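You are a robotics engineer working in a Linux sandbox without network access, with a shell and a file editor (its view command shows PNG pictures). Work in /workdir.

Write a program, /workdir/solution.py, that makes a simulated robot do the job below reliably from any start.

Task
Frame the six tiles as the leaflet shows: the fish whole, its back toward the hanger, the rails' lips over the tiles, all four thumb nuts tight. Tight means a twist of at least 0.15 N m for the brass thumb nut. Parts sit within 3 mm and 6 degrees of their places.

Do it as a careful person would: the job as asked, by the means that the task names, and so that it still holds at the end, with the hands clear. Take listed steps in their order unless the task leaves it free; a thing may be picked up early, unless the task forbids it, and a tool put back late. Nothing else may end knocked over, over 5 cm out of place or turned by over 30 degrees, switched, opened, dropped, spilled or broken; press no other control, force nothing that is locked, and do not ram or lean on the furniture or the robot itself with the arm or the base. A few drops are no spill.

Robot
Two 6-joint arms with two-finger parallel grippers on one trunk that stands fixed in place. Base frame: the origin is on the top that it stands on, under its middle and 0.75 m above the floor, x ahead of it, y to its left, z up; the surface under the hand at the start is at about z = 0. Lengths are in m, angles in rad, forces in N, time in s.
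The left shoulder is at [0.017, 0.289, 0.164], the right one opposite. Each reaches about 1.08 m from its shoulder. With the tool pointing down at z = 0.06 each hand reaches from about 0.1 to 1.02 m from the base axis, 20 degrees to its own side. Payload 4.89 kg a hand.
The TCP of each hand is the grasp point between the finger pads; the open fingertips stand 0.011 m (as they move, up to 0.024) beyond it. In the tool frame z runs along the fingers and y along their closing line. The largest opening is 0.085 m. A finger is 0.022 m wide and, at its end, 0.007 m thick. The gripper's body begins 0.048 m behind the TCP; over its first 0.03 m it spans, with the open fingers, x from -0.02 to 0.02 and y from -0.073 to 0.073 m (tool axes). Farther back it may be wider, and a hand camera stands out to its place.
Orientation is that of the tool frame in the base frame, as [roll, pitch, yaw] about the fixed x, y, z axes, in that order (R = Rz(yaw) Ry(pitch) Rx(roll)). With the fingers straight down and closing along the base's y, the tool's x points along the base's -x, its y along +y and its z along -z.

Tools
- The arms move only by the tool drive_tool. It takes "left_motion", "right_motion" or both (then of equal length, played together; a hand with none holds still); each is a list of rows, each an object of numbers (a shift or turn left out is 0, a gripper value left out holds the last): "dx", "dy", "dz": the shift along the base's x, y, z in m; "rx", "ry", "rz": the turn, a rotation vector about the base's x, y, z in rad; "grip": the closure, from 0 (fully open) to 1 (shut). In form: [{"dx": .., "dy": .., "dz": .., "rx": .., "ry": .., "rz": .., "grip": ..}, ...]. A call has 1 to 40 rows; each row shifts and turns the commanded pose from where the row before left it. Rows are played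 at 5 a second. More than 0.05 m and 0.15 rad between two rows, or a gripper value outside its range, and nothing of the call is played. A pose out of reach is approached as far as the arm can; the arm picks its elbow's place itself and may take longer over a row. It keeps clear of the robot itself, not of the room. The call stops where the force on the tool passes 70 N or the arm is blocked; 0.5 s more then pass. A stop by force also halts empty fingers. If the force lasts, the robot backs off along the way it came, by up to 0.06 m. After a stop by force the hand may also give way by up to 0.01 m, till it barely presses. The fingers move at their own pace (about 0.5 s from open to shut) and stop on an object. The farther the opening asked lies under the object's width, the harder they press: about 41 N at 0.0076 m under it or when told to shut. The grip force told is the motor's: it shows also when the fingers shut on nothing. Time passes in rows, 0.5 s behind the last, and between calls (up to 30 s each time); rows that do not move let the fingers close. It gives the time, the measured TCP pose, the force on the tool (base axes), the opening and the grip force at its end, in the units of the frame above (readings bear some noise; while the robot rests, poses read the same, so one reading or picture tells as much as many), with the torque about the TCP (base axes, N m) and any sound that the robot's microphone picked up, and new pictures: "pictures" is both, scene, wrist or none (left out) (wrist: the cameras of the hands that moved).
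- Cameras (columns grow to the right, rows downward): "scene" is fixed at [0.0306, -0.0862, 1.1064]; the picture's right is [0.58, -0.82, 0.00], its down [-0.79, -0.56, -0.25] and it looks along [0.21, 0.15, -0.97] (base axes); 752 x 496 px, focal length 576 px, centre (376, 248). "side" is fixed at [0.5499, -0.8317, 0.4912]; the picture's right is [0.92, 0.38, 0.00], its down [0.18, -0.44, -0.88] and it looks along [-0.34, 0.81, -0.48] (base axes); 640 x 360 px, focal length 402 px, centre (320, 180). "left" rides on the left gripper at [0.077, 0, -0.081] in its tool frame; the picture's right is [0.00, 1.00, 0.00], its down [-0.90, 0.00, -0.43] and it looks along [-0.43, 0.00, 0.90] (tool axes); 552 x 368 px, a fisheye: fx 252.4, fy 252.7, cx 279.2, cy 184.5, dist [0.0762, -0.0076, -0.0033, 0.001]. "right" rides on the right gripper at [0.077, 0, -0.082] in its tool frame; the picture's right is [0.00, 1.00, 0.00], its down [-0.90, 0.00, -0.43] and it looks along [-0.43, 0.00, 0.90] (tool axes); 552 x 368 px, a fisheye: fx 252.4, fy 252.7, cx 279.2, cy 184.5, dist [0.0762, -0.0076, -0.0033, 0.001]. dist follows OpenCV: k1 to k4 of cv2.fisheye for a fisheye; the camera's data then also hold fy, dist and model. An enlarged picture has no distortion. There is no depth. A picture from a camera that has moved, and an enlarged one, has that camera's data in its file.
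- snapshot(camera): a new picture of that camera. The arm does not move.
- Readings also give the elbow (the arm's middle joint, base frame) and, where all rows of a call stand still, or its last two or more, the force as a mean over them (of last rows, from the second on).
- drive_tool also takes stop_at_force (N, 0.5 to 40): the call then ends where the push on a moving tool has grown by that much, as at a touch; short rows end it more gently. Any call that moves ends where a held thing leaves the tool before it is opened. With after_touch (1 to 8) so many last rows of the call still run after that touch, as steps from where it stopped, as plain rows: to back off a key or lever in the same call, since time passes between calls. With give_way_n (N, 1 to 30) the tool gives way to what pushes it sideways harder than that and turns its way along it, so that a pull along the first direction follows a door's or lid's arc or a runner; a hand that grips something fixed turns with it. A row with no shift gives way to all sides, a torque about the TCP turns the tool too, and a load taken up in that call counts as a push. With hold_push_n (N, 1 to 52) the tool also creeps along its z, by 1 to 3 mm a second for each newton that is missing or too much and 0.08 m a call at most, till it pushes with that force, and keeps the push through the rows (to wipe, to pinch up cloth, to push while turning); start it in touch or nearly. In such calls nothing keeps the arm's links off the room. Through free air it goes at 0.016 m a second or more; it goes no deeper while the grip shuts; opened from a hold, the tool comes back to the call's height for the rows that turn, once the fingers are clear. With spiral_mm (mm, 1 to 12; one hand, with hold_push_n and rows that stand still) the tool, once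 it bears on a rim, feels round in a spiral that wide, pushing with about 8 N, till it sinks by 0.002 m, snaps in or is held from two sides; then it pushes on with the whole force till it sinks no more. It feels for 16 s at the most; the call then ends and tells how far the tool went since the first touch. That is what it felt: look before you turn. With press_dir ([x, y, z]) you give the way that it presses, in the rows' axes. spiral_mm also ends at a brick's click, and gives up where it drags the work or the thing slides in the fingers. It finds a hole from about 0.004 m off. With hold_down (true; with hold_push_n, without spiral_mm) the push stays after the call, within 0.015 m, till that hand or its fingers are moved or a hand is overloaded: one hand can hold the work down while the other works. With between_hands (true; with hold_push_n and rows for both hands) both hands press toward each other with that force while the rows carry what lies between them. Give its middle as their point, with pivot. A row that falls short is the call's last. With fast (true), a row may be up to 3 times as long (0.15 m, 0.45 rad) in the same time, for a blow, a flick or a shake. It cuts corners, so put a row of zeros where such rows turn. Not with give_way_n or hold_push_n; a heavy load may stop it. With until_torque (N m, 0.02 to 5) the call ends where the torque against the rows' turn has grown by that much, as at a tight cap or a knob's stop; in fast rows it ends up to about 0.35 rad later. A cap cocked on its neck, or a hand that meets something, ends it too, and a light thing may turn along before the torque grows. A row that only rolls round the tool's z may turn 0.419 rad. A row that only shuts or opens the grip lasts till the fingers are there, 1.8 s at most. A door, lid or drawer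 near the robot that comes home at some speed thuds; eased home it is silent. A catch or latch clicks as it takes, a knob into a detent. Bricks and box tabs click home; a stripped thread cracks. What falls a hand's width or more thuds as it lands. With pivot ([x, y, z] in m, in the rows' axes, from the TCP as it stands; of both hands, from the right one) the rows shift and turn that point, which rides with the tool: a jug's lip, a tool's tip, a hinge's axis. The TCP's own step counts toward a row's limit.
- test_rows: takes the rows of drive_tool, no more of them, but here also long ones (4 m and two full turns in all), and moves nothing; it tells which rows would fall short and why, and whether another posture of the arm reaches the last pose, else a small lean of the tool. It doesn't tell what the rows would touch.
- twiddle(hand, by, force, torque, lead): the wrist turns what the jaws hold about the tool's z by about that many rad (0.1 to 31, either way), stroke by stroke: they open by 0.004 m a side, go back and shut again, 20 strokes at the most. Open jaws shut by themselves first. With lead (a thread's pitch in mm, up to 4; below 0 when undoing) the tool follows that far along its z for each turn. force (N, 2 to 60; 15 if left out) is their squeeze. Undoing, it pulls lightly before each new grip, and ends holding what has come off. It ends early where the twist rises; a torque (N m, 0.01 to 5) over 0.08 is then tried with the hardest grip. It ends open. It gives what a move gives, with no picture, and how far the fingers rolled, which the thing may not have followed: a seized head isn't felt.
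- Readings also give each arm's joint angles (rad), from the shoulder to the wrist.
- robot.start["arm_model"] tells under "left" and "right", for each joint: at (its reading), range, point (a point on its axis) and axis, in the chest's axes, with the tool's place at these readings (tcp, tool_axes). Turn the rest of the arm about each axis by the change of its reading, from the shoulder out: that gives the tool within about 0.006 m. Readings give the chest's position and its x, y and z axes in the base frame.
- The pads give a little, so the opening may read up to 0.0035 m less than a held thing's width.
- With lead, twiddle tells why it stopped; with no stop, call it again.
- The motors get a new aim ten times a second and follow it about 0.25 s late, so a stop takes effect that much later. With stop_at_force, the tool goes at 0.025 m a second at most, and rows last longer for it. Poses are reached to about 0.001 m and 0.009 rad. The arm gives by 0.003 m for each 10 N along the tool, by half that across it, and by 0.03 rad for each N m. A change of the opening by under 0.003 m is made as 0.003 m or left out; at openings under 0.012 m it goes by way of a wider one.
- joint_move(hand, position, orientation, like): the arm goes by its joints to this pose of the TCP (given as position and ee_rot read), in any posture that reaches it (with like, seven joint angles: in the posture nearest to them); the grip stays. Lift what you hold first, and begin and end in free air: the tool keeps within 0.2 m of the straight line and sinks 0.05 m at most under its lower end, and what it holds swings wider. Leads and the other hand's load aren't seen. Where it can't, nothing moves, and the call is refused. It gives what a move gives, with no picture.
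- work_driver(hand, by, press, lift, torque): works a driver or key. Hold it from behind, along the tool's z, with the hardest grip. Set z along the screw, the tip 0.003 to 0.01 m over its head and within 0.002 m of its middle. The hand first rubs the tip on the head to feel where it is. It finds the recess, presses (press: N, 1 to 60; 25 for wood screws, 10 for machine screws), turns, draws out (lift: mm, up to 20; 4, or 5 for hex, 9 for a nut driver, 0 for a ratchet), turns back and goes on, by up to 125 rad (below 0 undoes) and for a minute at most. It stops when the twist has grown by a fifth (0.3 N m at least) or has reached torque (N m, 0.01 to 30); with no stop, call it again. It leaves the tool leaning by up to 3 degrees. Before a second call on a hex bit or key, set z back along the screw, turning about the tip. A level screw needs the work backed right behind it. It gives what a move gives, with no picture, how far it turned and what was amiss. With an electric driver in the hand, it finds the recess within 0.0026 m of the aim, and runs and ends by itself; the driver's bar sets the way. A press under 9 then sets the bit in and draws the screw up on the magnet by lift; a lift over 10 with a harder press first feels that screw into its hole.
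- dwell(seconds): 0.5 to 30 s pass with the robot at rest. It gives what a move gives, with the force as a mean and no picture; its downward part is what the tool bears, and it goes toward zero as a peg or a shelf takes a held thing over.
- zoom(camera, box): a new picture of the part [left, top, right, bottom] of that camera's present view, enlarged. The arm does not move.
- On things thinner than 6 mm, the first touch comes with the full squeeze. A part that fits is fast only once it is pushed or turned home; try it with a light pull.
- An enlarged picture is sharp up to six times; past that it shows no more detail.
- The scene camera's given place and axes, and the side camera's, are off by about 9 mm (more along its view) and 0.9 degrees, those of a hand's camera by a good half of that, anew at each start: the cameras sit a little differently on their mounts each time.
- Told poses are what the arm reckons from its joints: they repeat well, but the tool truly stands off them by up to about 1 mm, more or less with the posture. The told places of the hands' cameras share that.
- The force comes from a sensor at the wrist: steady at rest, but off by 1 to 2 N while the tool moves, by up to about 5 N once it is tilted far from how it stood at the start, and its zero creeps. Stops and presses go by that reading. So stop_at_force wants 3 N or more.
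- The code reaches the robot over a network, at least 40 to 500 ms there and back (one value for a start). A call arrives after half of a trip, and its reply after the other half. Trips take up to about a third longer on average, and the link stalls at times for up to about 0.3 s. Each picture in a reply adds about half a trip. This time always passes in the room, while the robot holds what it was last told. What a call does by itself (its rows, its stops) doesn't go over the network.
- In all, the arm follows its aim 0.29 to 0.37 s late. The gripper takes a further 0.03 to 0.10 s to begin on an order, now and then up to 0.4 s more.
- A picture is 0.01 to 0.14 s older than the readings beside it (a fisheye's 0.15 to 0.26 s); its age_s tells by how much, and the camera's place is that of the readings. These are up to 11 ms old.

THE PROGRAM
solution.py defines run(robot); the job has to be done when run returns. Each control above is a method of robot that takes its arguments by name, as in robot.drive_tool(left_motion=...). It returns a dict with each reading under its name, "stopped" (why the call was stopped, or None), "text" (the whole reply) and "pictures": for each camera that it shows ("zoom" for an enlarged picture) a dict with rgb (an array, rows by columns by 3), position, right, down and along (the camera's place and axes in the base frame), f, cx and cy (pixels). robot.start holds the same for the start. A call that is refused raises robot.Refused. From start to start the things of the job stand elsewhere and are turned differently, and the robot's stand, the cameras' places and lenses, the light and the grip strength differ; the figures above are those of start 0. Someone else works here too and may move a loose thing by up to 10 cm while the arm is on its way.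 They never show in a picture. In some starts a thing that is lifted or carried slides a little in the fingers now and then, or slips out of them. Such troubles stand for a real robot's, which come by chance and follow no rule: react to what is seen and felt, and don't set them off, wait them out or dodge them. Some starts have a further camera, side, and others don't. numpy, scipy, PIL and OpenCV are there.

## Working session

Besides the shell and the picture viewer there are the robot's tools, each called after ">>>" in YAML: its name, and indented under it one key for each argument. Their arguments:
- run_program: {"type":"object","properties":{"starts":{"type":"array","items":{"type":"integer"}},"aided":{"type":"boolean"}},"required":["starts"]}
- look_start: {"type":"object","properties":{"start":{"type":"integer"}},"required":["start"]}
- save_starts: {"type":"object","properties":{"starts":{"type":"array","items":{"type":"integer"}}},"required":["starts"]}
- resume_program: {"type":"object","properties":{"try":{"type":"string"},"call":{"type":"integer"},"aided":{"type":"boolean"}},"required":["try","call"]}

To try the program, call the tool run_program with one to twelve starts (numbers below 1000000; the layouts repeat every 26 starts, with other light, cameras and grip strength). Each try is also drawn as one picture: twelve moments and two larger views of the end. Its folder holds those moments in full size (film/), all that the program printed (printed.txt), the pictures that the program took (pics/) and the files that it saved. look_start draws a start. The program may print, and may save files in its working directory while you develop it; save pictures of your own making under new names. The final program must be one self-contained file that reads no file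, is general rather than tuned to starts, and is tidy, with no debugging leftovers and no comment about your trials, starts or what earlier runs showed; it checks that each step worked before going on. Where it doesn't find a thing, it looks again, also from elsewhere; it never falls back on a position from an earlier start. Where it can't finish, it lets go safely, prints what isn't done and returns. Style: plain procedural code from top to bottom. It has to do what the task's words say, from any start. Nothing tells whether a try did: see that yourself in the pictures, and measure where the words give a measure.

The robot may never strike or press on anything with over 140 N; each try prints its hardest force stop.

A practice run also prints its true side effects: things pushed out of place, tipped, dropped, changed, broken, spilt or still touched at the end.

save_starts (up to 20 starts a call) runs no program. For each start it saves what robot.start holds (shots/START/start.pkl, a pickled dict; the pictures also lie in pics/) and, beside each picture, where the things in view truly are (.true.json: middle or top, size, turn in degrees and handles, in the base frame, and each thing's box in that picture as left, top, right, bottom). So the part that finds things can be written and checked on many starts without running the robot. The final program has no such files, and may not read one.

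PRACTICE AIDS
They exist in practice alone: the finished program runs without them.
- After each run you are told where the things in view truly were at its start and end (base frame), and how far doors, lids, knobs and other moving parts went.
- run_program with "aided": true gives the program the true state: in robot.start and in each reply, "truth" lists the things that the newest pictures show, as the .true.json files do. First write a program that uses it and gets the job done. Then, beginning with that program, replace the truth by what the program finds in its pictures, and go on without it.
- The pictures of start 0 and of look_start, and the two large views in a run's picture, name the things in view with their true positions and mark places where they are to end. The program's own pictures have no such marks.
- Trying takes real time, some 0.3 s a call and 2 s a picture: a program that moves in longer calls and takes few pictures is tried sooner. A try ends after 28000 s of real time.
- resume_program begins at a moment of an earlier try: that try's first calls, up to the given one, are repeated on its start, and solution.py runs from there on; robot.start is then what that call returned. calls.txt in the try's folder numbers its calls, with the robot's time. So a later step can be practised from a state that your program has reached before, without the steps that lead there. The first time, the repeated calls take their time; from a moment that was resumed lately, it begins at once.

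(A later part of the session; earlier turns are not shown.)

```bash
cd /workdir; cat src/75_recover.py src/80_handle.py
```

```text
# ---------------------------------------------------------------- looking for a part that isn't where it was

def candidates(slot):
    return [part for part in cell["parts"] if alike(part, slot)]


def vacant(step):
    return [slot for slot in step if not slot["filled"]]


def all_at_hand(step):
    return len(candidates(step[0])) >= len(vacant(step))


def mislay(place, mishap):
    """Notes where a part was last. After a mishap it may lie any way up."""
    cell["mislaid"], cell["mishap"] = place, cell["mishap"] or mishap
    note("MISLAID", place, mishap)


def lies_in(slot, pose):
    """Whether a part at this pose has come to lie in the slot, near enough to be finished there."""
    offset = inv(cell["board"] @ slot["pose"]) @ pose
    shift, height, tilt, turn = SLOT_REACH[slot["kind"]]
    return (not slot["idle"] and not differ(offset, np.eye(4), shift, turn) and -3 * MM < offset[2, 3] < height
            and offset[2, 2] > np.cos(tilt))


def examine(step, rough):
    """Looks closely at a rough pose of a part's middle. If such a part as the step wants lies there, takes note of it."""
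    kind, colour = step[0]["kind"], step[0]["colour"]
    reach = np.linalg.norm(SHAPES[kind]["outline"][1, :2]) + 0.016
    views = list(islice(close_views(rough, reach, np.roll((3, 5, 7, 1, 4, 2, 6), -cell["attempts"])), 3))
    pose, share = exact_pose(views, kind, rough) if views else (None, 0.0)
    note("examine", kind, colour, rough, pose, share)
    if share < 0.55 or known_already((pose @ middle_of(kind))[:3, 3], 1.5 * MM):
        return False
    if kind == "tile":
        pose = way_up(views, pose, colour)
    elif kind == "nut":
        pose = pose @ pose_at(yaw=np.arctan2(pose[2, 1], pose[2, 0]))
    if pose is None:
        return False
    for slot in vacant(step):
        if lies_in(slot, pose):
            slot.update(filled=True, offset=inv(cell["board"] @ slot["pose"]) @ pose)
            return True
    flat = pose[2, 2] > np.cos(0.1 if kind == "nut" else 0.04) and pose[2, 3] < 2.5 * MM
    cell["parts"].append({"kind": kind, "colour": colour, "pose": levelled(pose, 0) if flat else pose, "range": 0.0, "sure": True})
    return True


def make_sure(step):
    """Examines the step's parts that may not lie the right way up."""
    for part in candidates(step[0]):
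        if not part["sure"]:
            forget(part)
            examine(step, part["pose"] @ middle_of(part["kind"]))


def look_round(step, place):
    """Looks round a place for a part that the step wants, however it may lie. Tells whether all are at hand then."""
    kind, views = step[0]["kind"], []
    for view in islice(close_views(place, STRAY_REACH, np.roll((4, 6, 2, 0, 8), -cell["attempts"])), 3):
        views.append(view)
        take_stock(view, [kind])
        if all_at_hand(step):
            make_sure(step)
        if all_at_hand(step):
            return True
    for rough in islice(rough_poses(views, kind, place), 3) if views else ():
        if examine(step, rough) and all_at_hand(step):
            return True
    return False


def match_board(view, guess):
    """The pose near the guess at which the board, with all that sits on it, matches the view best; and how well."""
    return max((fit_pose([view], assembly(), guess, BOARD_SPREADS, reach, turn, REACHES[:2])
                for reach, turn in ((4 * MM, 0.02), (14 * MM, 0.06))), key=lambda fit: fit[1])


def look_for(step):
    """Looks for what the step lacks: where a part was last, on the board, all over the bench, and then patch by patch."""
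    find_board_again()
    places = [place for place in (cell["mislaid"], cell["board"]) if place is not None]
    if any(look_round(step, place) for place in places):
        return
    cell["searches"] += 1
    if not search(lambda: all_at_hand(step), places[0]):
        patches = [pose_at(x, y) for x in (0.08, 0.24, 0.4) for y in np.arange(-0.48, 0.49, 0.16)]
        for patch in sorted(patches, key=lambda patch: apart(patch, places[0])):
            if look_round(step, patch):
                return

# ---------------------------------------------------------------- taking and carrying

def holds(hand, width):
    return -7 * MM < gap_of(hand) - width < 4 * MM


def lift(hand, load=None):
    move(hand, aloft(spot_of(hand), gap_of(hand), load))


def lower(hand, z, force):
    """Goes straight down till the hand meets something, to this height at the lowest. Gives the height reached."""
    move(hand, spot_of(hand) + spot_at(z=z - spot_of(hand)[2]), pace=0.004, stop_at_force=force)
    return spot_of(hand)[2]


def let_go(hand, gap):
    set_gap(hand, gap)
    back = drawn_back(spot_of(hand), 0.02)
    move(hand, back, aloft(back, gap))


def measure_part(hand, part):
    """Measures a part that lies flat from close by. Tells whether it was found."""
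    kind, before = part["kind"], part["pose"]
    view = look(hand, outline_corners(SHAPES[kind], before, 0.025))
    outline = search_edges([view], SHAPES[kind], before, 8 * MM, 0.05) @ pose_at(0, GRIPS[kind][0])
    likeness, colour, pose = read_part(view, kind, outline)
    note("confirm", kind, part["colour"], likeness, inv(before) @ pose)
    found = likeness > CERTAINTY[kind][1] and colour == part["colour"]
    if found:
        part.update(pose=pose_at(*pose[:2, 3], 0, yaw_of(before if kind == "nut" else pose)), range=0.0)
    return found


def confirm(hand, part, pick):
    """Tells whether a part that lies flat still lies as it was thought to."""
    before = part["pose"]
    if insist(hand, lambda: measure_part(hand, part)):
        return not differ(before, part["pose"], 8 * MM, 0.15)
    cell["failures"].append((hand, pick))
    forget(part)
    mislay(before, False)
    return False


def close_on(hand, spot, gap):
    """Comes along the fingers to a spot with them this far open, and shuts them if it gets there."""
    if not move(hand, drawn_back(spot, 0.022), gap=gap, stop_at_force=BUMP):
        settle(hand, drawn_back(spot, 0.022))
        move(hand, spot, pace=0.004, stop_at_force=5)
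    if np.linalg.norm((spot_of(hand) - spot)[:3]) < 3 * MM:
        set_gap(hand, 0)
    note("close on", hand, (spot_of(hand) - spot) * 1000, gap_of(hand), cell["reading"][hand + "_finger_force"])


def weight_on(hand):
    return -call("dwell", seconds=0.5)[hand + "_ft_force"][2]


def righted(hand, kind, grip):
    """The spot at which a gripped part that lies a little askew, and so may bind on a stud, is level and nowhere lower."""
    start, lying = spot_of(hand), hand_pose(hand) @ inv(grip)
    turn, middle = np.cross(lying[:3, 2] * np.sign(lying[2, 2]), [0, 0, 1]), pose_at(*(lying @ middle_of(kind))[:3, 3])
    level = middle @ small_move([0, 0, 0, *turn]) @ inv(middle) @ lying
    rise = (outline_corners(SHAPES[kind], lying) - outline_corners(SHAPES[kind], level))[:, 2].max()
    spot = spot_for(pose_at(z=rise) @ level @ grip, start[3])
    roomy = clearance(hand, spot, gap_of(hand), idle=spot_of(other(hand))) > 0
    return spot if roomy and np.linalg.norm(turn) < STEEPEST_BIND else start


def comes_free(hand, kind, grip, unloaded):
    """Eases a gripped part up from what it lies on. If it catches, or more than itself comes up, puts it back."""
    start, level = spot_of(hand), righted(hand, kind, grip)
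    for way in ([*np.linspace(start, level, 6), level + spot_at(z=6 * MM)], [level + spot_at(z=0.025)]):
        stopped = move(hand, *way, pace=0.005, stop_at_force=BUMP)
        note("weight", weight_on(hand) - unloaded, cell["reading"][hand + "_moment"], level - start)
        if stopped or weight_on(hand) - unloaded > HEAVIEST_PART:
            lower(hand, start[2], BUMP)
            return False
    return True


def grasp(hand, part, grip):
    """Grips and lifts a part, which then counts as loose no more. Tells whether it came up."""
    kind, spot = part["kind"], spot_for(part["pose"] @ grip, spot_of(hand)[3])
    unloaded = weight_on(hand)
    forget(part)
    close_on(hand, spot, open_gap(kind, grip))
    if holds(hand, grip_width(kind, grip)) and (lies_flat(part) or comes_free(hand, kind, grip, unloaded)):
        lift(hand, (SHAPES[kind], inv(grip)))
        return True
    cell["failures"].append((hand, spot))
    let_go(hand, open_gap(kind, grip))
    mislay(part["pose"], True)
    return False


def set_down(hand, part, grip, *spots):
    """Lays the held part on the bench at the first of these spots that the hand gets to, and notes how it lies there."""
    kind = part["kind"]
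    gap, load = open_gap(kind, grip), (SHAPES[kind], inv(grip))
    for spot in spots:
        there = travel(hand, aloft(spot, gap, load), gap, load) and not move(hand, spot + spot_at(z=0.02), stop_at_force=BUMP)
        if not holds(hand, grip_width(kind, grip)):
            return mislay(hand_pose(hand), True)
        if there:
            break
        cell["failures"].append((hand, spot))
    lower(hand, spot[2] - 7 * MM, 4)
    pose, held = hand_pose(hand) @ load[1], holds(hand, grip_width(kind, grip))
    note("set down", pose, held, (spot_of(hand) - spot)[2] * 1000)
    let_go(hand, gap)
    if held and pose[2, 2] > np.cos(0.25) and pose[2, 3] < 6 * MM:
        cell["parts"].append(dict(part, pose=levelled(pose, 0), range=np.inf))
    else:
        mislay(pose, True)


def hand_over(plan):
    """Passes the part that the plan's hand holds to the other hand, in the air. Tells whether that one has it."""
    giver, taker, spots, kind = plan["hand"], other(plan["hand"]), plan["meeting"], plan["part"]["kind"]
    gaps = {giver: open_gap(kind, plan["grip"]), taker: open_gap(kind, plan["second"])}
    load, run_up = (SHAPES[kind], inv(plan["grip"])), drawn_back(spots[taker], MEETING_RUN_UP)
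    if not (travel(giver, spots[giver], gaps[giver], load) and holds(giver, gaps[giver] - GRIP_PLAY)
            and follow(taker, path_to(taker, run_up, gaps[taker], None, spots[giver]), gap=gaps[taker])):
        return False
    load = measure_load(giver, load) or load
    close_on(taker, spot_for(hand_pose(giver) @ load[1] @ plan["second"], run_up[3]), gaps[taker])
    taken = holds(taker, gaps[taker] - GRIP_PLAY)
    note("handed over", taken, cell["reading"][giver + "_ft_force"], cell["reading"][giver + "_moment"])
    free = giver if taken else taker
    set_gap(free, gaps[free])
    move(free, drawn_back(spot_of(free), MEETING_RUN_UP), pace=0.02)
    return taken


def rub(hand, trace, push):
    """Pushes down and moves the hand through these points, which are in the board's axes and start where it is."""
    steps = np.diff([(0, 0), (0, 0), *trace], axis=0)
    play(hand, [row_of(cell["board"][:3, :2] @ step, [0, 0, 0]) for step in steps], hold_push_n=push)


def drag(hand, top, shift):
    """Presses the shut fingers on a point on top of a part and draws it by a shift, which is in the board's axes."""
    above = spot_at(*top + [0, 0, fingertip_drop(0) + 0.015], spot_of(hand)[3])
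    move(hand, aloft(above, 0), gap=0)
    move(hand, above)
    if lower(hand, above[2] - 0.022, 3) > above[2] - 0.02:
        rub(hand, np.linspace(0, shift, 2 + int(np.linalg.norm(shift) / (3 * MM))), 4)
    lift(hand)


def shove(part):
    """Drags a part that no hand can grip a little way, to where there is most room round it."""
    kind, others = part["kind"], things(but=part)
    rim = np.c_[outline_corners(SHAPES[kind], part["pose"], 8 * MM), np.zeros(8)]
    shifts = [SHOVE * np.array([np.cos(turn), np.sin(turn), 0, 0]) for turn in cell["attempts"] + np.arange(8) * np.pi / 4]
    shift = max(shifts, key=lambda shift: sum(min(from_things(ball + shift, others), from_leaflet(ball + shift), 5 * MM)
                                              for ball in rim) + 0.2 * min(between(rim + shift, POLE), 0.06))
    top = (pose_at(*0.15 * shift[:2], to_surface(kind, part["pose"][2, :3])) @ part["pose"] @ middle_of(kind))[:3, 3]
    ways = [(hand, np.array([spot, spot + spot_at(*shift)])) for hand in cell["hands"] for turn in np.arange(12) * np.pi / 6
            for spot in windings(hand, pose_at(*top + [0, 0, fingertip_drop(0)], turn))]
    for hand, way in sorted(ways, key=lambda way: -clearance(*way, 0))[:6]:
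        if clearance(hand, way, 0) > 3 * MM and travel(hand, aloft(way[0], 0), 0, later=way):
            note("shove", part["pose"], shift)
            drag(hand, top, shift[:3] @ cell["board"][:3, :2])
            break
    forget(part)
    mislay(part["pose"], True)


# ---------------------------------------------------------------- keeping track of the board

def spot_board(view):
    """The pose of a board that may lie anywhere in the view, and how well it matches."""
    guess = find_board(view, area_round(cell["board"], 0.25), 0.3)
    return (None, 0.0) if guess is None else match_board(view, guess)


def locate_board(hand, load=None):
    """Measures the board anew from where the hand is. Gives the view, or None if it doesn't show the board."""
    view = look(hand, board_points(0.008), load)
    pose, share = match_board(view, cell["board"])
    if share < 0.7:
        whole = look(hand, None, load)
        elsewhere, better = spot_board(whole)
        note("board doubtful", share, better)
        if better > max(share, match_board(whole, pose)[1]) + 0.05:
            view, pose, share = whole, elsewhere, better
    if share < 0.4:
        return None
    before, cell["board"] = cell["board"], pose
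    bare = dict(view, blockers=view["blockers"] + fitted())
    fine, fine_share = fit_pose([bare], SHAPES["board"], pose, BOARD_SPREADS, reaches=REACHES[1:])
    view["board"] = fine if fine_share > 0.6 else pose
    note("board", inv(before) @ view["board"], share, fine_share, (inv(pose) @ fine)[:3, 3] * 1000)
    cell["board"] = levelled(view["board"], 0)
    return view


def find_board_again():
    """Measures the board from over where it was; failing that, from over where the scene camera shows it."""
    for _ in range(2):
        if any(locate_board(hand) for hand in islice(viewpoints(cell["board"], (4, 2, 6, 0, 8)), 3)):
            return
        poses = (find_board(view, BENCH, 0.45) for view in scene_views())
        cell["board"] = next((pose for pose in poses if pose is not None), cell["board"])


def cramped():
    """Whether the board lies so that the hands have little room at a slot that is still to fill."""
    return any(all(put[0] < 0.5 for put in puts(slot)) for step in cell["steps"] for slot in vacant(step))


def tow_board():
    """Draws the board by a bare stud toward the middle of the bench, the way on which least lies about."""
    middle = cell["board"][:2, 3]
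    way = complex(*HANDIEST_PLACE - middle)
    shifts = [way * min(1, TOW / abs(way)) * np.exp(1j * turn) for turn in (0, 0.4, -0.4, 0.8, -0.8)]
    ends = [pose_at(shift.real, shift.imag) @ cell["board"] for shift in shifts]
    balls = np.vstack([POLE] + [footprint(part["kind"], part["pose"]) for part in cell["parts"]])
    end = max(ends, key=lambda pose: min(from_things(balls, [(pose, SHAPES["board"])]), 0.01))
    shift = spot_at(*end[:2, 3] - middle)
    studs = [cell["board"] @ slot["pose"] for slot in vacant(cell["steps"][-1])]
    for stud in sorted(studs, key=lambda stud: -stud[:2, 3] @ shift[:2]):
        for hand, turn in product(cell["hands"], np.arange(4) * np.pi / 2):
            for spot in windings(hand, pose_at(*stud[:2, 3], FRAME_TOP + 2 * MM + fingertip_drop(0), np.angle(way) + turn)):
                if clearance(hand, [spot, spot + shift], 0.025) > 0.015 and travel(hand, aloft(spot, 0.025), 0.025, later=[spot]):
                    before = cell["board"]
                    if locate_board(hand) is None or differ(before, cell["board"], 5 * MM, 0.05):
                        return False
                    close_on(hand, spot + spot_at(*(cell["board"] @ inv(before) @ stud - stud)[:2, 3]), 0.025)
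                    gripped = abs(gap_of(hand) - 5 * MM) < 3 * MM
                    if gripped:
                        move(hand, spot_of(hand) + shift, pace=0.005, stop_at_force=20)
                        cell["board"] = end
                    set_gap(hand, 0.025)
                    move(hand, at_height(spot_of(hand), 0.15), gap=FULL_GAP)
                    locate_board(hand)
                    note("towed", inv(before) @ cell["board"])
                    return gripped
    return False


# ---------------------------------------------------------------- fitting a part

def measure_load(hand, load):
    """The load as it now sits in the fingers, or None if it isn't found there."""
    shape, held = load
    view = look(hand, outline_corners(shape, hand_pose(hand) @ held, 0.008))
    spreads = [3 * MM, MM, 2 * MM, 0.01, 0.06, 0.015]
    x, share = max((fit_edges([view], shape, lambda x, view: view["hand"] @ small_move(x) @ held, spreads, reaches)
                    for reaches in (REACHES, WIDE_REACHES)), key=lambda fit: fit[1])
    note("load", small_move(x), share)
    return (shape, small_move(x) @ held) if share > 0.45 else None


def line_up(hand, kind, load, target):
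    """Brings the load over its target, measuring both till they stay put. Gives the hand's spot for it to sit there."""
    for _ in range(3):
        before, start, measured = cell["board"], spot_of(hand), measure_load(hand, load)
        view = measured and locate_board(hand, measured)
        if view is None or differ(before, cell["board"], 0.015, 0.15):
            return None
        place = view["board"] @ target
        if kind == "nut":
            close = look(hand, outline_corners(SHAPES["stud"], place, 0.008), measured)
            stud, share = fit_pose([close], SHAPES["stud"], place, [MM, MM, 1e-5, 1e-4, 1e-4, 1e-4], 1.5 * MM)
            note("stud fit", inv(hand_pose(hand)) @ stud @ inv(place) @ hand_pose(hand), share)
            place = stud if share > 0.6 else place
        goal = spot_for(levelled(place, target[2, 3]) @ inv(levelled(measured[1], measured[1][2, 3])), start[3])
        settle(hand, goal + spot_at(z=HOVER[kind]))
        if (np.abs(spot_of(hand) - start)[:4] < [3 * MM, 3 * MM, 15 * MM, 0.04]).all():
            break
    return goal


def seat_tile(hand, goal, offset):
    """Sets a tile down and, with a light push on it, rubs it in between the ribs and up to those that it is near."""
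    left = lower(hand, goal[2] - 3 * MM, 4) - goal[2]
    if left > 4 * MM:
        note("caught", left * 1000)
        return False
    to_and_fro = [] if abs(offset[0]) > 0.5 * MM else [(x * MM, 0) for x in (2, 2, -2, -2, 0)]
    rub(hand, [*to_and_fro, -np.sign(offset.round(3)) * (OFF_THE_RIBS + RIB_PLAY) * (np.abs(offset) < STAND_OFF / 2)], 4)
    note("down", left * 1000, (spot_of(hand) - goal)[2] * 1000, cell["board"][:3, :2].T @ (spot_of(hand) - goal)[:3] * 1000, cell["reading"][hand + "_ft_force"])
    return True


def seat_rail(hand, goal, outward):
    """Slips a rail over its studs, rubbing it round where it catches on them or on a lap, and draws it outward."""
    for aim, enough, force in ((9.5 * MM, 13 * MM, 4), (-2 * MM, 3.5 * MM, 8)):
        z = lower(hand, goal[2] + aim, force)
        note("rail at", (spot_of(hand) - goal) * 1000, cell["reading"][hand + "_ft_force"], cell["reading"][hand + "_moment"])
        if z > goal[2] + enough:
            rub(hand, RUBBING, force + 2)
            note("rubbed", (spot_of(hand) - goal) * 1000, cell["reading"][hand + "_ft_force"], cell["reading"][hand + "_moment"])
        if spot_of(hand)[2] > goal[2] + enough:
            return False
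        if aim > 0:
            move(hand, spot_of(hand) + spot_at(*1.5 * MM * outward))
    return True


def seat_nut(hand, goal):
    """Feels a nut on to its stud: it is on when it sinks deeper than it does at a touch beside its hole."""
    def touch(x, y):
        above = goal + spot_at(*pose_of(goal)[:3, :3] @ [x, y, 12 * MM])
        move(hand, at_height(spot_of(hand), above[2]))
        settle(hand, above)
        z = lower(hand, goal[2] + 2 * MM, 3)
        note("touch", x * 1000, y * 1000, (z - goal[2]) * 1000)
        return z

    on_tip = touch(0, 4 * MM)
    return any(holds(hand, GRIPS["nut"][1]) and on_tip - touch(*1.4 * dither) > 1.5 * MM for dither in DITHERS)


def bring_down(hand, slot, load):
    """Lowers the load into its slot, measuring anew and aiming a little aside when it catches. Tells whether it sits."""
    kind, target = slot["kind"], slot["pose"] @ slot["offset"]
    for dither in np.zeros((2, 2)) if kind == "nut" else 0.8 * DITHERS:
        goal = line_up(hand, kind, load, target @ pose_at(*dither))
        if goal is None or not holds(hand, GRIPS[kind][1]):
            return False
        if kind == "tile":
            sits = seat_tile(hand, goal, slot["offset"][:2, 3])
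        else:
            sits = seat_nut(hand, goal) if kind == "nut" else seat_rail(hand, goal, -(cell["board"] @ target)[:3, 1])
        if sits or not holds(hand, GRIPS[kind][1]):
            return sits
        move(hand, at_height(spot_of(hand), goal[2] + HOVER[kind]))
    return False


def grip_anew(hand, start, z, gap):
    """Lets go of the nut, turns back to the stroke's start and grips again at this height."""
    back = on_grid(np.array([*start[:2], z, *start[3:]]) - spot_of(hand))
    count = max(1, int(np.ceil(abs(back[3]) / 0.4)))
    play(hand, [{"grip": closure(0.031)}] + [{"rz": back[3] / count}] * count
         + [row_of([*back[:2] * (np.abs(back[:2]) > 1.5 * MM), min(0.0, back[2])], [0, 0, 0]), {"grip": closure(gap)}])


def run_down(hand, stroke):
    """Runs a nut down its stud in quick strokes with a light grip. Tells whether it came to bear."""
    start, total, count = spot_of(hand), 0.0, int(np.ceil(stroke / 0.4))
    lowest = FRAME_TOP + grips("nut")[0][2, 3] - 1.5 * MM
    play(hand, [{"dz": -MM}])
    for _ in range(int(LONGEST_RUN / stroke) + 1):
        bears = "torque grew" in (play(hand, [{"rz": -stroke / count}] * count, until_torque=0.15) or "")
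        total += start[3] - spot_of(hand)[3]
        grip_anew(hand, start, max(lowest, start[2] - total / (2 * np.pi) * THREAD_PITCH), 0 if bears else 0.021)
        if bears or not holds(hand, GRIPS["nut"][1]) or gap_of(hand) < 0.0215:
            break
    note("run down", total, bears, (spot_of(hand) - start) * 1000)
    return bears


def tighten(hand, stroke, unloaded):
    """Turns a nut on in small steps with the hardest grip, reading the torque after each. Tells whether it is tight."""
    start, torques = spot_of(hand), []
    for _ in range(3):
        for _ in range(int(min(stroke, 0.8) / TIGHTENING_STEP)):
            play(hand, [{"rz": -TIGHTENING_STEP}])
            torques.append(cell["reading"][hand + "_moment"][2] - unloaded)
            if torques[-1] > AMPLY_TIGHT or sum(torque > TIGHT for torque in torques) == 4:
                note("tight", np.array(torques), unloaded)
                return True
        grip_anew(hand, start, start[2], 0)
    note("not tight", np.array(torques), unloaded)
    return False


def measure_slot(hand, slot):
    """Measures the part in a slot anew. Tells whether it was found there."""
    view = locate_board(hand)
    if view is None:
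        return False
    view["blockers"] += fitted(but=slot)
    kind, home, yaw = slot["kind"], view["board"] @ slot["pose"], yaw_of(slot["offset"])
    spreads = [2 * MM] * 3 + [0.03, 0.03, 1e-4 if kind == "nut" else 0.03]
    if kind == "tile":
        pose = match_face(view, slot["colour"], [home @ pose_at(yaw=turn) for turn in np.linspace(0, yaw, 1 + int(abs(yaw) / 0.04))])
        pose, share = (None, 0.0) if pose is None else fit_pose([view], SHAPES[kind], pose, spreads, reaches=REACHES[1:])
    else:
        pose, share = fit_pose([view], SHAPES[kind], home @ slot["offset"], spreads, 3 * MM, spreads[-1])
    note("slot", slot["name"], None if pose is None else inv(home) @ pose, share)
    if share > 0.4:
        slot["offset"] = inv(home) @ pose
    return share > 0.4


def nudge(hand, slot, outward, proud):
    """Pushes a tile that stands proud of its place by that much inward, with the shut fingers."""
    way = cell["board"][:3, :2] @ outward
    square = yaw_of(cell["board"]) + np.round((spot_of(hand)[3] - yaw_of(cell["board"])) / (np.pi / 2)) * np.pi / 2
    reach = np.abs(way @ pose_at(yaw=square)[:3, :2]) @ SHUT_FINGERS
    edge = moved(cell["board"] @ slot["pose"], [*24 * MM * outward, 3 * MM + fingertip_drop(0)]) + reach * way
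    end = spot_at(*edge - RIB_PLAY * way, square)
    behind = end + spot_at(*way * (proud + 5 * MM))
    move(hand, at_height(behind, end[2] + 0.025), gap=0)
    settle(hand, at_height(behind, end[2] + 0.025))
    if lower(hand, end[2], 4) < end[2] + 2 * MM:
        move(hand, end, pace=0.003, stop_at_force=8)
        note("nudge", outward, proud * 1000, (spot_of(hand) - end)[:3] @ way * 1000)
        move(hand, behind)
    lift(hand)


def true_up(hand, slot):
    """Draws a laid tile off a rib that it lies on, and pushes it in till it leaves room for the rails.

    Tells whether it was found in its slot.
    """
    (column, row), start = TILE_PLACES[slot["colour"]], spot_of(hand)
    sides = [np.array(side, float) for side in ((0, row), (column, 0)) if any(side)]
    free = [side for side in sides if from_things(np.r_[moved(cell["board"] @ slot["pose"], [*32 * MM * side, 9 * MM]), 0], fitted()) > 0]
    ribs = [-side for side in sides] if column else [np.array(side, float) for side in ((0, -row), (1, 0), (-1, 0))]
    for _ in range(5):
        if not insist(hand, lambda: measure_slot(hand, slot)):
            return False
        corners = outline_corners(SHAPES["tile"], slot["offset"])[:, :2]
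        overlaps = [(corners @ side).max() - 24 * MM for side in ribs]
        proud = [(corners @ side).max() - 24 * MM for side in free]
        if max(overlaps) > 2.5 * MM:
            shift = -sum(side * (overlap + MM * abs(side @ sum(sides))) for side, overlap in zip(ribs, overlaps) if overlap > 2 * MM)
            note("drag", shift * 1000)
            drag(hand, moved(cell["board"] @ slot["pose"] @ slot["offset"], [0, 0, 10 * MM]), shift)
        elif max(proud, default=0) > 1.1 * MM:
            nudge(hand, slot, free[np.argmax(proud)], max(proud))
        else:
            break
        move(hand, start, gap=GRIPS["tile"][1] + GRIP_PLAY)
    return True


def finish(hand, slot, stroke, unloaded):
    """With the hand on the part in a slot or over it: screws a nut on, lets go, trues a tile up, and checks the result."""
    kind, tight = slot["kind"], False
    if holds(hand, GRIPS[kind][1]):
        if kind == "nut":
            bears = run_down(hand, stroke)
            tight, slot["idle"], slot["offset"] = bears and tighten(hand, stroke, unloaded), not bears, pose_at(z=0 if bears else 3 * MM)
        set_gap(hand, GRIPS[kind][1] + 5 * MM)
    lift(hand)
    found = true_up(hand, slot) if kind == "tile" else insist(hand, lambda: measure_slot(hand, slot))
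    height = slot["offset"][2, 3]
    slot["idle"] = slot["idle"] and height > 4.5 * MM
    slot["filled"] = tight or found and lies_in(slot, cell["board"] @ slot["pose"] @ slot["offset"])
    slot["done"] = slot["filled"] and height < 2.8 * MM and (tight if kind == "nut" else not differ(slot["offset"], np.eye(4), 2.8 * MM, 0.07))
    if not slot["filled"]:
        mislay(cell["board"] @ slot["pose"], True)
```

```bash
cd /workdir; cat src/90_job.py; cat dev/rec.py dev/build.sh dev/resume.sh dev/inject.py dev/log.py dev/truth.py dev/brief.sh
```

```text
# ---------------------------------------------------------------- the job

def choices(step):
    """The plans to try for filling one of the step's slots, best first. A part that has gone astray is fetched first."""
    parts, ways_in = candidates(step[0]), [(slot, put) for slot in vacant(step) for put in puts(slot)]
    if not ways_in:
        return []
    strays = [part for part in parts if not lies_flat(part)]
    direct = [] if strays else plans(parts, ways_in)
    if direct and direct[0]["ease"] >= 0.6 * max(put[0] for _, put in ways_in):
        return direct
    return [plan for plan in detours(strays or parts, ways_in) if not direct or plan["ease"] > direct[0]["ease"]] + direct


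def doubt_tiles():
    """Has the tiles looked over again, as long as a rail is still to come."""
    for step in cell["steps"][:len(TILE_PLACES)] if vacant(cell["steps"][-2]) else ():
        step[0]["done"] = False


def carry_out(plan):
    """With the hand over the plan's part: takes it, and fits it in its slot or lays it in a better place."""
    hand, part, slot, grip = plan["hand"], plan["part"], plan["slot"], plan["grip"]
    kind, width = part["kind"], grip_width(part["kind"], grip)
    gap, load = open_gap(kind, grip), (SHAPES[kind], inv(grip))
    if lies_flat(part) and not confirm(hand, part, plan["pick"]) or not grasp(hand, part, grip):
        return
    if apart(part["pose"], cell["board"]) < STRAY_REACH and not lies_flat(part):
        doubt_tiles()
    if slot is None and plan["meeting"] and holds(hand, width) and hand_over(plan):
        return set_down(other(hand), part, plan["second"], plan["put"])
    if slot is not None and holds(hand, width) and travel(hand, aloft(plan["put"], gap, load), gap, load, [plan["put"]]):
        slot.update(offset=inv(cell["board"] @ slot["pose"]) @ pose_of(plan["put"]) @ load[1], idle=False)
        unloaded = cell["reading"][hand + "_moment"][2]
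        if bring_down(hand, slot, load):
            slot["filled"] = True
            return finish(hand, slot, plan["stroke"], unloaded)
        doubt_tiles()
    if not holds(hand, width):
        note("DROPPED", kind, spot_of(hand))
        return mislay(hand_pose(hand), True)
    if slot is None and not plan["meeting"]:
        return set_down(hand, part, grip, plan["put"], plan["pick"])
    cell["failures"].append((hand, plan["pick" if slot is None else "put"]))
    set_down(hand, part, grip, plan["pick"])


def revisit(slot):
    """Goes back to a part that lies in its slot but is not done."""
    kind = slot["kind"]
    gap = GRIPS[kind][1] + GRIP_PLAY
    for _, hand, number, spot, stroke, _ in sorted(puts(slot), key=lambda put: put[5] - 4 * put[0])[:6]:
        if travel(hand, aloft(spot, gap), gap, later=[spot]):
            unloaded = cell["reading"][hand + "_moment"][2]
            if kind == "nut" and insist(hand, lambda: measure_slot(hand, slot)):
                seat = cell["board"] @ slot["pose"] @ pose_at(z=max(slot["offset"][2, 3], 0) + MM)
                close_on(hand, spot_for(seat @ grips(kind)[number], spot[3]), gap)
            return finish(hand, slot, stroke, unloaded)


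def work_on(step):
    """Makes one attempt to get on with a step."""
    unfinished = [slot for slot in step if slot["filled"] and not slot["done"]]
    if unfinished:
        return revisit(unfinished[0])
    make_sure(step)
    if not all_at_hand(step) and cell["searches"] < MOST_SEARCHES:
        return look_for(step)
    options = choices(step)
    for plan in options[:8]:
        hand, kind = plan["hand"], step[0]["kind"]
        gap, load = open_gap(kind, plan["grip"]), (SHAPES[kind], inv(plan["grip"]))
        note("plan", plan["slot"]["name"] if plan["slot"] else "handover" if plan["meeting"] else "detour", hand, plan["pick"], plan["put"], plan["ease"], plan.get("stroke"))
        later = [] if plan.get("meeting") else [aloft(plan["put"], gap, load), plan["put"]]
        if travel(hand, aloft(plan["pick"], gap, load), gap, later=[plan["pick"], *later]):
            return carry_out(plan)
        cell["failures"].append((hand, plan["pick"]))
    if candidates(step[0]) and not options:
        shove(min(candidates(step[0]), key=lies_flat))


def slots_done():
    return sum(slot["done"] for step in cell["steps"] for slot in step)


def assemble():
    """Works on the first step that isn't done, again and again, for as long as the job gets on."""
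    roomy, most_done, setbacks = pose_at(z=1), 0, 0
    while setbacks < MOST_ATTEMPTS:
        steps, done = [step for step in cell["steps"] if not all(slot["done"] for slot in step)], slots_done()
        if not steps:
            return
        if differ(roomy, cell["board"], 0.01, 0.1) and (not cramped() or tow_board() or setbacks > 1):
            roomy = cell["board"]
        work_on(steps[0])
        cell["attempts"] += 1
        setbacks = 0 if slots_done() > most_done else setbacks + (slots_done() <= done)
        most_done = max(most_done, slots_done())


def stand_clear():
    """Sets down whatever a hand still holds, and parks the arms."""
    for hand in HANDS:
        if gap_of(hand) > 5 * MM and cell["reading"][hand + "_finger_force"] > 10:
            lower(hand, 0.02, 4)
            let_go(hand, gap_of(hand) + 5 * MM)
    for hand in HANDS + HANDS[:1]:
        park(hand, parking_spots(hand)[0])


def run(robot):
    begin(robot)
    try:
        if get_bearings():
            search(kit_complete)
            assemble()
    except robot.Refused as refusal:
        print("The robot refused a call:", refusal)
    stand_clear()
    undone = [slot["name"] + (" (laid, but not checked off)" if slot["filled"] else "")
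              for step in cell["steps"] for slot in step if not slot["done"]]
    print("Not done: " + ", ".join(undone) if undone else "The frame is finished.")
_look=look
def look(camera,points=None,load=None):
    v=_look(camera,points,load)
    import inspect
    D.append({**{k:x for k,x in v.items() if k not in('log','rgb','blockers')},'blockers':list(v['blockers']),'jpg':cv2.imencode('.png',v['rgb'])[1],'camera':camera,'t':cell['reading']['clock'],'by':[f.function for f in inspect.stack(0)[1:4]],'board':cell['board'],'filled':[s['name'] for st in cell['steps'] for s in st if s['filled']],'truth':TRUTH[0]})
    return v
TRUTH=[None]
_call=call
def call(name,**a):
    r=_call(name,**a)
    if 'truth' in r: TRUTH[0]=r['truth']
    s=r.get('stopped')
    if s and 'grew by' not in s and 'as much as was asked' not in s: note('STOP',s[:150])
    if 'sound' in r.get('text','').lower(): note('SOUND',[x for x in r['text'].split('\n') if 'sound' in x.lower()])
    return r
_run=run
def run(robot):
    try: _run(robot)
    except SystemExit: print('gave up')
    finally: pickle.dump(D,open('D.pkl','wb'))

NCALL=[0]
_call2=call
def call(name,**a):
    NCALL[0]+=1
    return _call2(name,**a)
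def dump_state():
    S={k:v for k,v in cell.items() if k not in('robot','reading')}
    S['lens']={k:{**{a:b for a,b in v.items() if a not in('log','rgb')},'size':v['rgb'].shape} for k,v in cell['lens'].items()}
    pickle.dump(S,open('state_%d.pkl'%NCALL[0],'wb'))
_work_on=work_on
def work_on(slots):
    dump_state(); note('STATE',NCALL[0],slots[0]['name'],'real %d'%(time.time()-T0))
    if cell['searches']>=1 and not all_at_hand(slots) or time.time()-T0>3600: note('GIVE UP'); raise SystemExit
    return _work_on(slots)
T0=time.time()
#!/bin/bash
# usage: build.sh [extra files...]
cd /workdir; (for f in src/*.py "$@"; do cat $f; echo; done) | python3 -c "
import sys,re
t=sys.stdin.read()
t=re.sub(r'\n+(# -{20,})',r'\n\n\n\1',t).rstrip()+'\n'
open('solution.py','w').write(t)"
python3 -m py_compile solution.py
#!/bin/bash
# usage: resume.sh run call [extra files]   builds a solution that goes on from a dumped state
cd /workdir; python3 - "$1" "$2" <<'P' > tmp/state.py
import sys,base64,zlib
b=base64.b64encode(zlib.compress(open(f'runs/{sys.argv[1]}/state_{sys.argv[2]}.pkl','rb').read())).decode()
print(f'''
def begin(robot):
    import base64,zlib
    cell.clear(); cell.update(pickle.loads(zlib.decompress(base64.b64decode("{b}"))))
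    for v in cell['lens'].values(): v['rgb']=np.zeros(v['size'],np.uint8)
    cell.update(robot=robot,reading=robot.start); NCALL[0]={sys.argv[2]}
    if 'left_position' not in robot.start: call('dwell',seconds=.5)
def get_bearings(): return True
def kit_complete(): return True
_search3=search
def search(found,near=None): return True if found is kit_complete else _search3(found,near)
''')
P
shift; shift; dev/build.sh dev/truth.py dev/log.py dev/rec.py tmp/state.py "$@"
_follow=follow
INJ={'g':None}
def follow(hand,path,**o):
    if INJ['g'] is None: INJ['g']=np.random.default_rng(int(abs(cell['robot'].start['left_position'][0])*1e4)+SEED)
    g=INJ['g']
    if path is not None and 'pace' in o and CUR[0] in INJ_P and g.random()<INJ_P[CUR[0]]:
        n=len(path) if g.random()<.35 else g.integers(1,len(path)+1)
        _follow(hand,path[:n],**o); w=gap_of(hand)
        set_gap(hand,w+.004); set_gap(hand,w+.012); note('INJECT',CUR[0],inv(cell['board'])@hand_pose(hand)); set_gap(hand,0)
        return False
    return _follow(hand,path,**o)
CUR=[None]
_carry_out=carry_out
def carry_out(plan):
    CUR[0]=plan['part']['kind'] if plan['slot'] else None
    return _carry_out(plan)
import pickle,time
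D=[]; LOG=open('log.txt','w')
def fmt(a):
    if isinstance(a,np.ndarray) and a.shape==(4,4): return str(np.round(a[:3,3]*1000,1).tolist()+np.round(np.degrees(Rotation.from_matrix(a[:3,:3]).as_rotvec()),1).tolist())
    if isinstance(a,np.ndarray): return str(np.round(a,3).tolist())
    if isinstance(a,float): return '%.3g'%a
    return str(a)
def note(*a): print('%4.0f'%cell['reading']['clock'],*map(fmt,a),file=LOG,flush=True)
def truth_list(T):
    out=[]
    for t in T:
        p=pose_at(t['centre'][0],t['centre'][1],0,np.radians(t['yaw'])); n=t['name']
        if 'backboard' in n: out.append(dict(kind='board',colour=None,pose=p@pose_at(0,-.011)))
        elif 'tile picture leaflet' in n: out.append(dict(kind='leaflet',colour=None,pose=p@pose_at(0,-.0965)))
        elif 'picture tile' in n: out.append(dict(kind='tile',colour=n.split()[0],pose=p))
        elif 'frame rail' in n: out.append(dict(kind=n.split()[0]+' rail',colour=None,pose=p@pose_at(0,-.002)))
        elif 'thumb nut' in n: out.append(dict(kind='nut',colour=None,pose=p))
    return out
#!/bin/bash
# usage: brief.sh run [from-time]
awk -v t=${2:-0} '$1>=t' /workdir/runs/$1/log.txt | grep -vE "^ *[0-9]+ (board |load |close on|confirm|down |rail at|touch|stud fit|calibrated)" | cut -c1-${3:-170}
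```

```bash
cd /workdir; sed -n 38,200p src/55_calibrate.py; cat src/60_survey.py
```

```text
    return next((spot for spot in spots if clearance(hand, spot, FULL_GAP, travelling=True) > 0.02), None)


def sight_board(view):
    """The board's pose in the frame of a camera that is not yet calibrated, or None."""
    pose = find_board(view, area_round(cell["board"], 0.25), 0.4)
    if pose is None:
        return None
    for reach in (8 * MM, 3 * MM):
        pose, share = fit_pose([view], SHAPES["board"], pose, [0.01] * 3 + [0.02] * 3, reach, 0.03, WIDE_REACHES)
    return inv(view["pose"]) @ pose if share > 0.55 else None


def solve_mount(cameras, sightings):
    """The camera's correction and the board's x, y and yaw that agree best with these sightings."""
    corners = [(x, y, 0.02) for x, y in STUDS]

    def misses(x):
        gaps = [moved(camera @ small_move(x) @ sighting, corners) - moved(pose_at(x[6], x[7], 0, x[8]), corners)
                for camera, sighting in zip(cameras, sightings)]
        return np.concatenate([np.ravel(gaps), 0.1 * x[:6]])

    guess = cameras[-1] @ sightings[-1]
    return least_squares(misses, [0] * 6 + [*guess[:2, 3], yaw_of(guess)], loss="cauchy", f_scale=2 * MM).x


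def calibrate_hand(hand):
    """Finds how the hand's camera sits on its mount, and where the board lies, from views all round."""
    views, cameras, sightings = [], [], []
    for number in range(9):
        spot = viewing_spot(hand, cell["board"], number)
        if spot is None or not travel(hand, spot, FULL_GAP):
            continue
        view = look(hand, board_points(0.025 if views else 0.06))
        sighting = sight_board(view)
        if sighting is None:
            continue
        views.append(view)
        cameras.append(view["pose"] @ inv(cell["correction"][hand]))
        sightings.append(sighting)
        rough = solve_mount(cameras, sightings)
        cell["correction"][hand], cell["board"] = small_move(rough), pose_at(rough[6], rough[7], 0, rough[8])
    if len(views) < 5:
        return False
    for view, camera in zip(views, cameras):
        view["pose"] = camera @ cell["correction"][hand]

    def place(x, view):
        return view["pose"] @ inv(small_move(x)) @ inv(view["pose"]) @ cell["board"] @ pose_at(x[6], x[7], 0, x[8])

    x, share = fit_edges(views, SHAPES["board"], place, [0.005] * 3 + [0.01] * 6)
    cell["correction"][hand] = cell["correction"][hand] @ small_move(x)
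    cell["board"] = cell["board"] @ pose_at(x[6], x[7], 0, x[8])
    note("calibrated", hand, len(views), share)
    return share > 0.55


def get_bearings():
    """Finds the board and the leaflet and calibrates the cameras on the board. Tells whether a hand can work."""
    for hand in HANDS:
        start = spot_of(hand)
        move(hand, np.array([min(start[0], DRAWN_BACK), *start[1:]]))
    for _ in range(3):
        board, leaflet = overview()
        if board is None:
            continue
        cell["board"], cell["leaflet"] = board, None if leaflet is None else pose_at(-SCENE_ERROR) @ leaflet
        cell["hands"] += [hand for hand in HANDS if hand not in cell["hands"] and calibrate_hand(hand)]
        if len(cell["hands"]) == 2 and apart(cell["board"], board) < 2 * SCENE_ERROR:
            break
    if not cell["hands"] or board is None:
        return False
    shift, camera = cell["board"] @ inv(same_way_round(board)), cell["lens"]["scene"]["pose"]
    cell["correction"]["scene"] = inv(camera) @ shift @ camera
    cell["leaflet"] = None if leaflet is None else shift @ leaflet
    return True

# ---------------------------------------------------------------- keeping track of the loose parts
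# A part is a dict of its kind, colour and pose, the distance from which it was seen, and whether it is sure
# to lie the right way up.

def footprint(kind, pose, margin=0.0):
    """Balls along a part that lies at this pose, as wide as it is and a margin wider."""
    (left, front, _), (right, back, _) = SHAPES[kind]["outline"]
    radius = (back - front) / 2
    ends = moved(pose, [(left + radius, front + radius, 0), (right - radius, front + radius, 0)])
    return chain(*ends, radius + margin, 1 + int((right - left) / 0.02))


def lies_flat(part):
    return part["pose"][2, 3] == 0 and part["pose"][2, 2] == 1


def solids(parts):
    return [(part["pose"], SHAPES[part["kind"]]) for part in parts]


def find_parts(view, kinds):
    """The parts of these kinds that a view shows lying on the bench."""
    plan = from_above(view, BENCH, 12 * MM)
    if plan is None:
        return []
    field, eye, found = edge_field(*plan[1:]), view["pose"][:3, 3], []
    for kind in kinds:
        least_score, least_likeness = CERTAINTY[kind]
        for score, pose in best_matches(plan[0], field, outline_stencils(kind), 8, 0.02):
            taken = solids(found) + [(cell["board"], SHAPES["board"])]
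            if score < least_score or from_things(footprint(kind, pose, -6 * MM), taken) < 0:
                continue
            if from_leaflet(chain(pose[:3, 3], eye, 0, 40)) < 0 or hidden(moved(pose, [(0, 0, 12 * MM)]), eye, fitted())[0]:
                continue
            likeness, colour, pose = read_part(view, kind, pose)
            if likeness > least_likeness:
                found.append({"kind": kind, "colour": colour, "pose": levelled(pose, 0),
                              "range": np.linalg.norm(pose[:3, 3] - eye)})
    return found


def alike(a, b):
    return a["kind"] == b["kind"] and a["colour"] == b["colour"]


def forget(part):
    cell["parts"] = [known for known in cell["parts"] if known is not part]


def take_stock(view, kinds=tuple(KIT)):
    """Brings the list of parts up to date with a view."""
    for part in find_parts(view, kinds):
        same = next((known for known in cell["parts"] if alike(known, part) and apart(known["pose"], part["pose"]) < 0.015), part)
        if same["range"] > 0.7 * part["range"]:
            same.update(part)
        same.setdefault("sure", not cell["mishap"])
        cell["parts"] = [known for known in cell["parts"] if not (part["colour"] and alike(known, part))
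                         and from_things(footprint(part["kind"], part["pose"], -6 * MM), solids([known])) > 0] + [same]


def hand_views(near):
    """The hands' views of the bench from their lookouts, those nearest to a place first if one is given."""
    lookouts = [(hand, x, -INWARD[hand] * y, -INWARD[hand] * yaw) for group in (LOOKOUTS[:5], LOOKOUTS[5:])
                for hand in cell["hands"][::-1] for x, y, yaw in group]
    if near is not None:
        lookouts.sort(key=lambda lookout: apart(pose_at(*lookout[1:3]), near))
    for hand, x, y, yaw in lookouts:
        spots = [spot for turn in (0, 0.4, -0.4, 0.8, -0.8) for spot in windings(hand, pose_at(x, y, LOOKOUT_HEIGHT, yaw + turn))
                 if clearance(hand, spot, FULL_GAP, travelling=True) > 0.02]
        if spots and travel(hand, spots[0], FULL_GAP):
            yield look(hand)


def viewpoints(place, numbers):
    """Takes a hand, the nearer if it can, to these viewing spots over a place in turn, and gives the hand at each."""
    for hand, number in product(sorted(cell["hands"], key=lambda hand: apart(hand_pose(hand), place)), numbers):
        spot = viewing_spot(hand, place, number)
        if spot is not None and travel(hand, spot, FULL_GAP):
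            yield hand


def close_views(place, reach, numbers):
    """Views of what lies within reach of a place, from these viewing spots."""
    rim = moved(pose_at(*place[:3, 3]), [(reach * np.cos(turn), reach * np.sin(turn), 0) for turn in np.arange(8) * np.pi / 4])
    return (look(hand, rim) for hand in viewpoints(place, numbers))


def insist(hand, measure):
    """Tries a measurement from where the hand is and, while it fails, from a little aside, where glare falls elsewhere."""
    start, worked = spot_of(hand), measure()
    for spot in (start + spot_at(*moved(pose_at(yaw=start[3]), shift)) for shift in GLANCES):
        if not worked and clearance(hand, spot, gap_of(hand), idle=spot_of(other(hand)), travelling=True) > 0.008:
            move(hand, spot)
            worked = measure()
            move(hand, start)
    return worked


def search(found, near=None):
    """Looks over the bench, from one place after another, until found() says so. Tells whether it did."""
    for views in (hand_views(near), scene_views()):
        for view in views:
            take_stock(view)
            if found():
                return True
    return False


def kit_complete():
    return all(sum(part["kind"] == kind for part in cell["parts"]) >= count for kind, count in KIT.items())
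```

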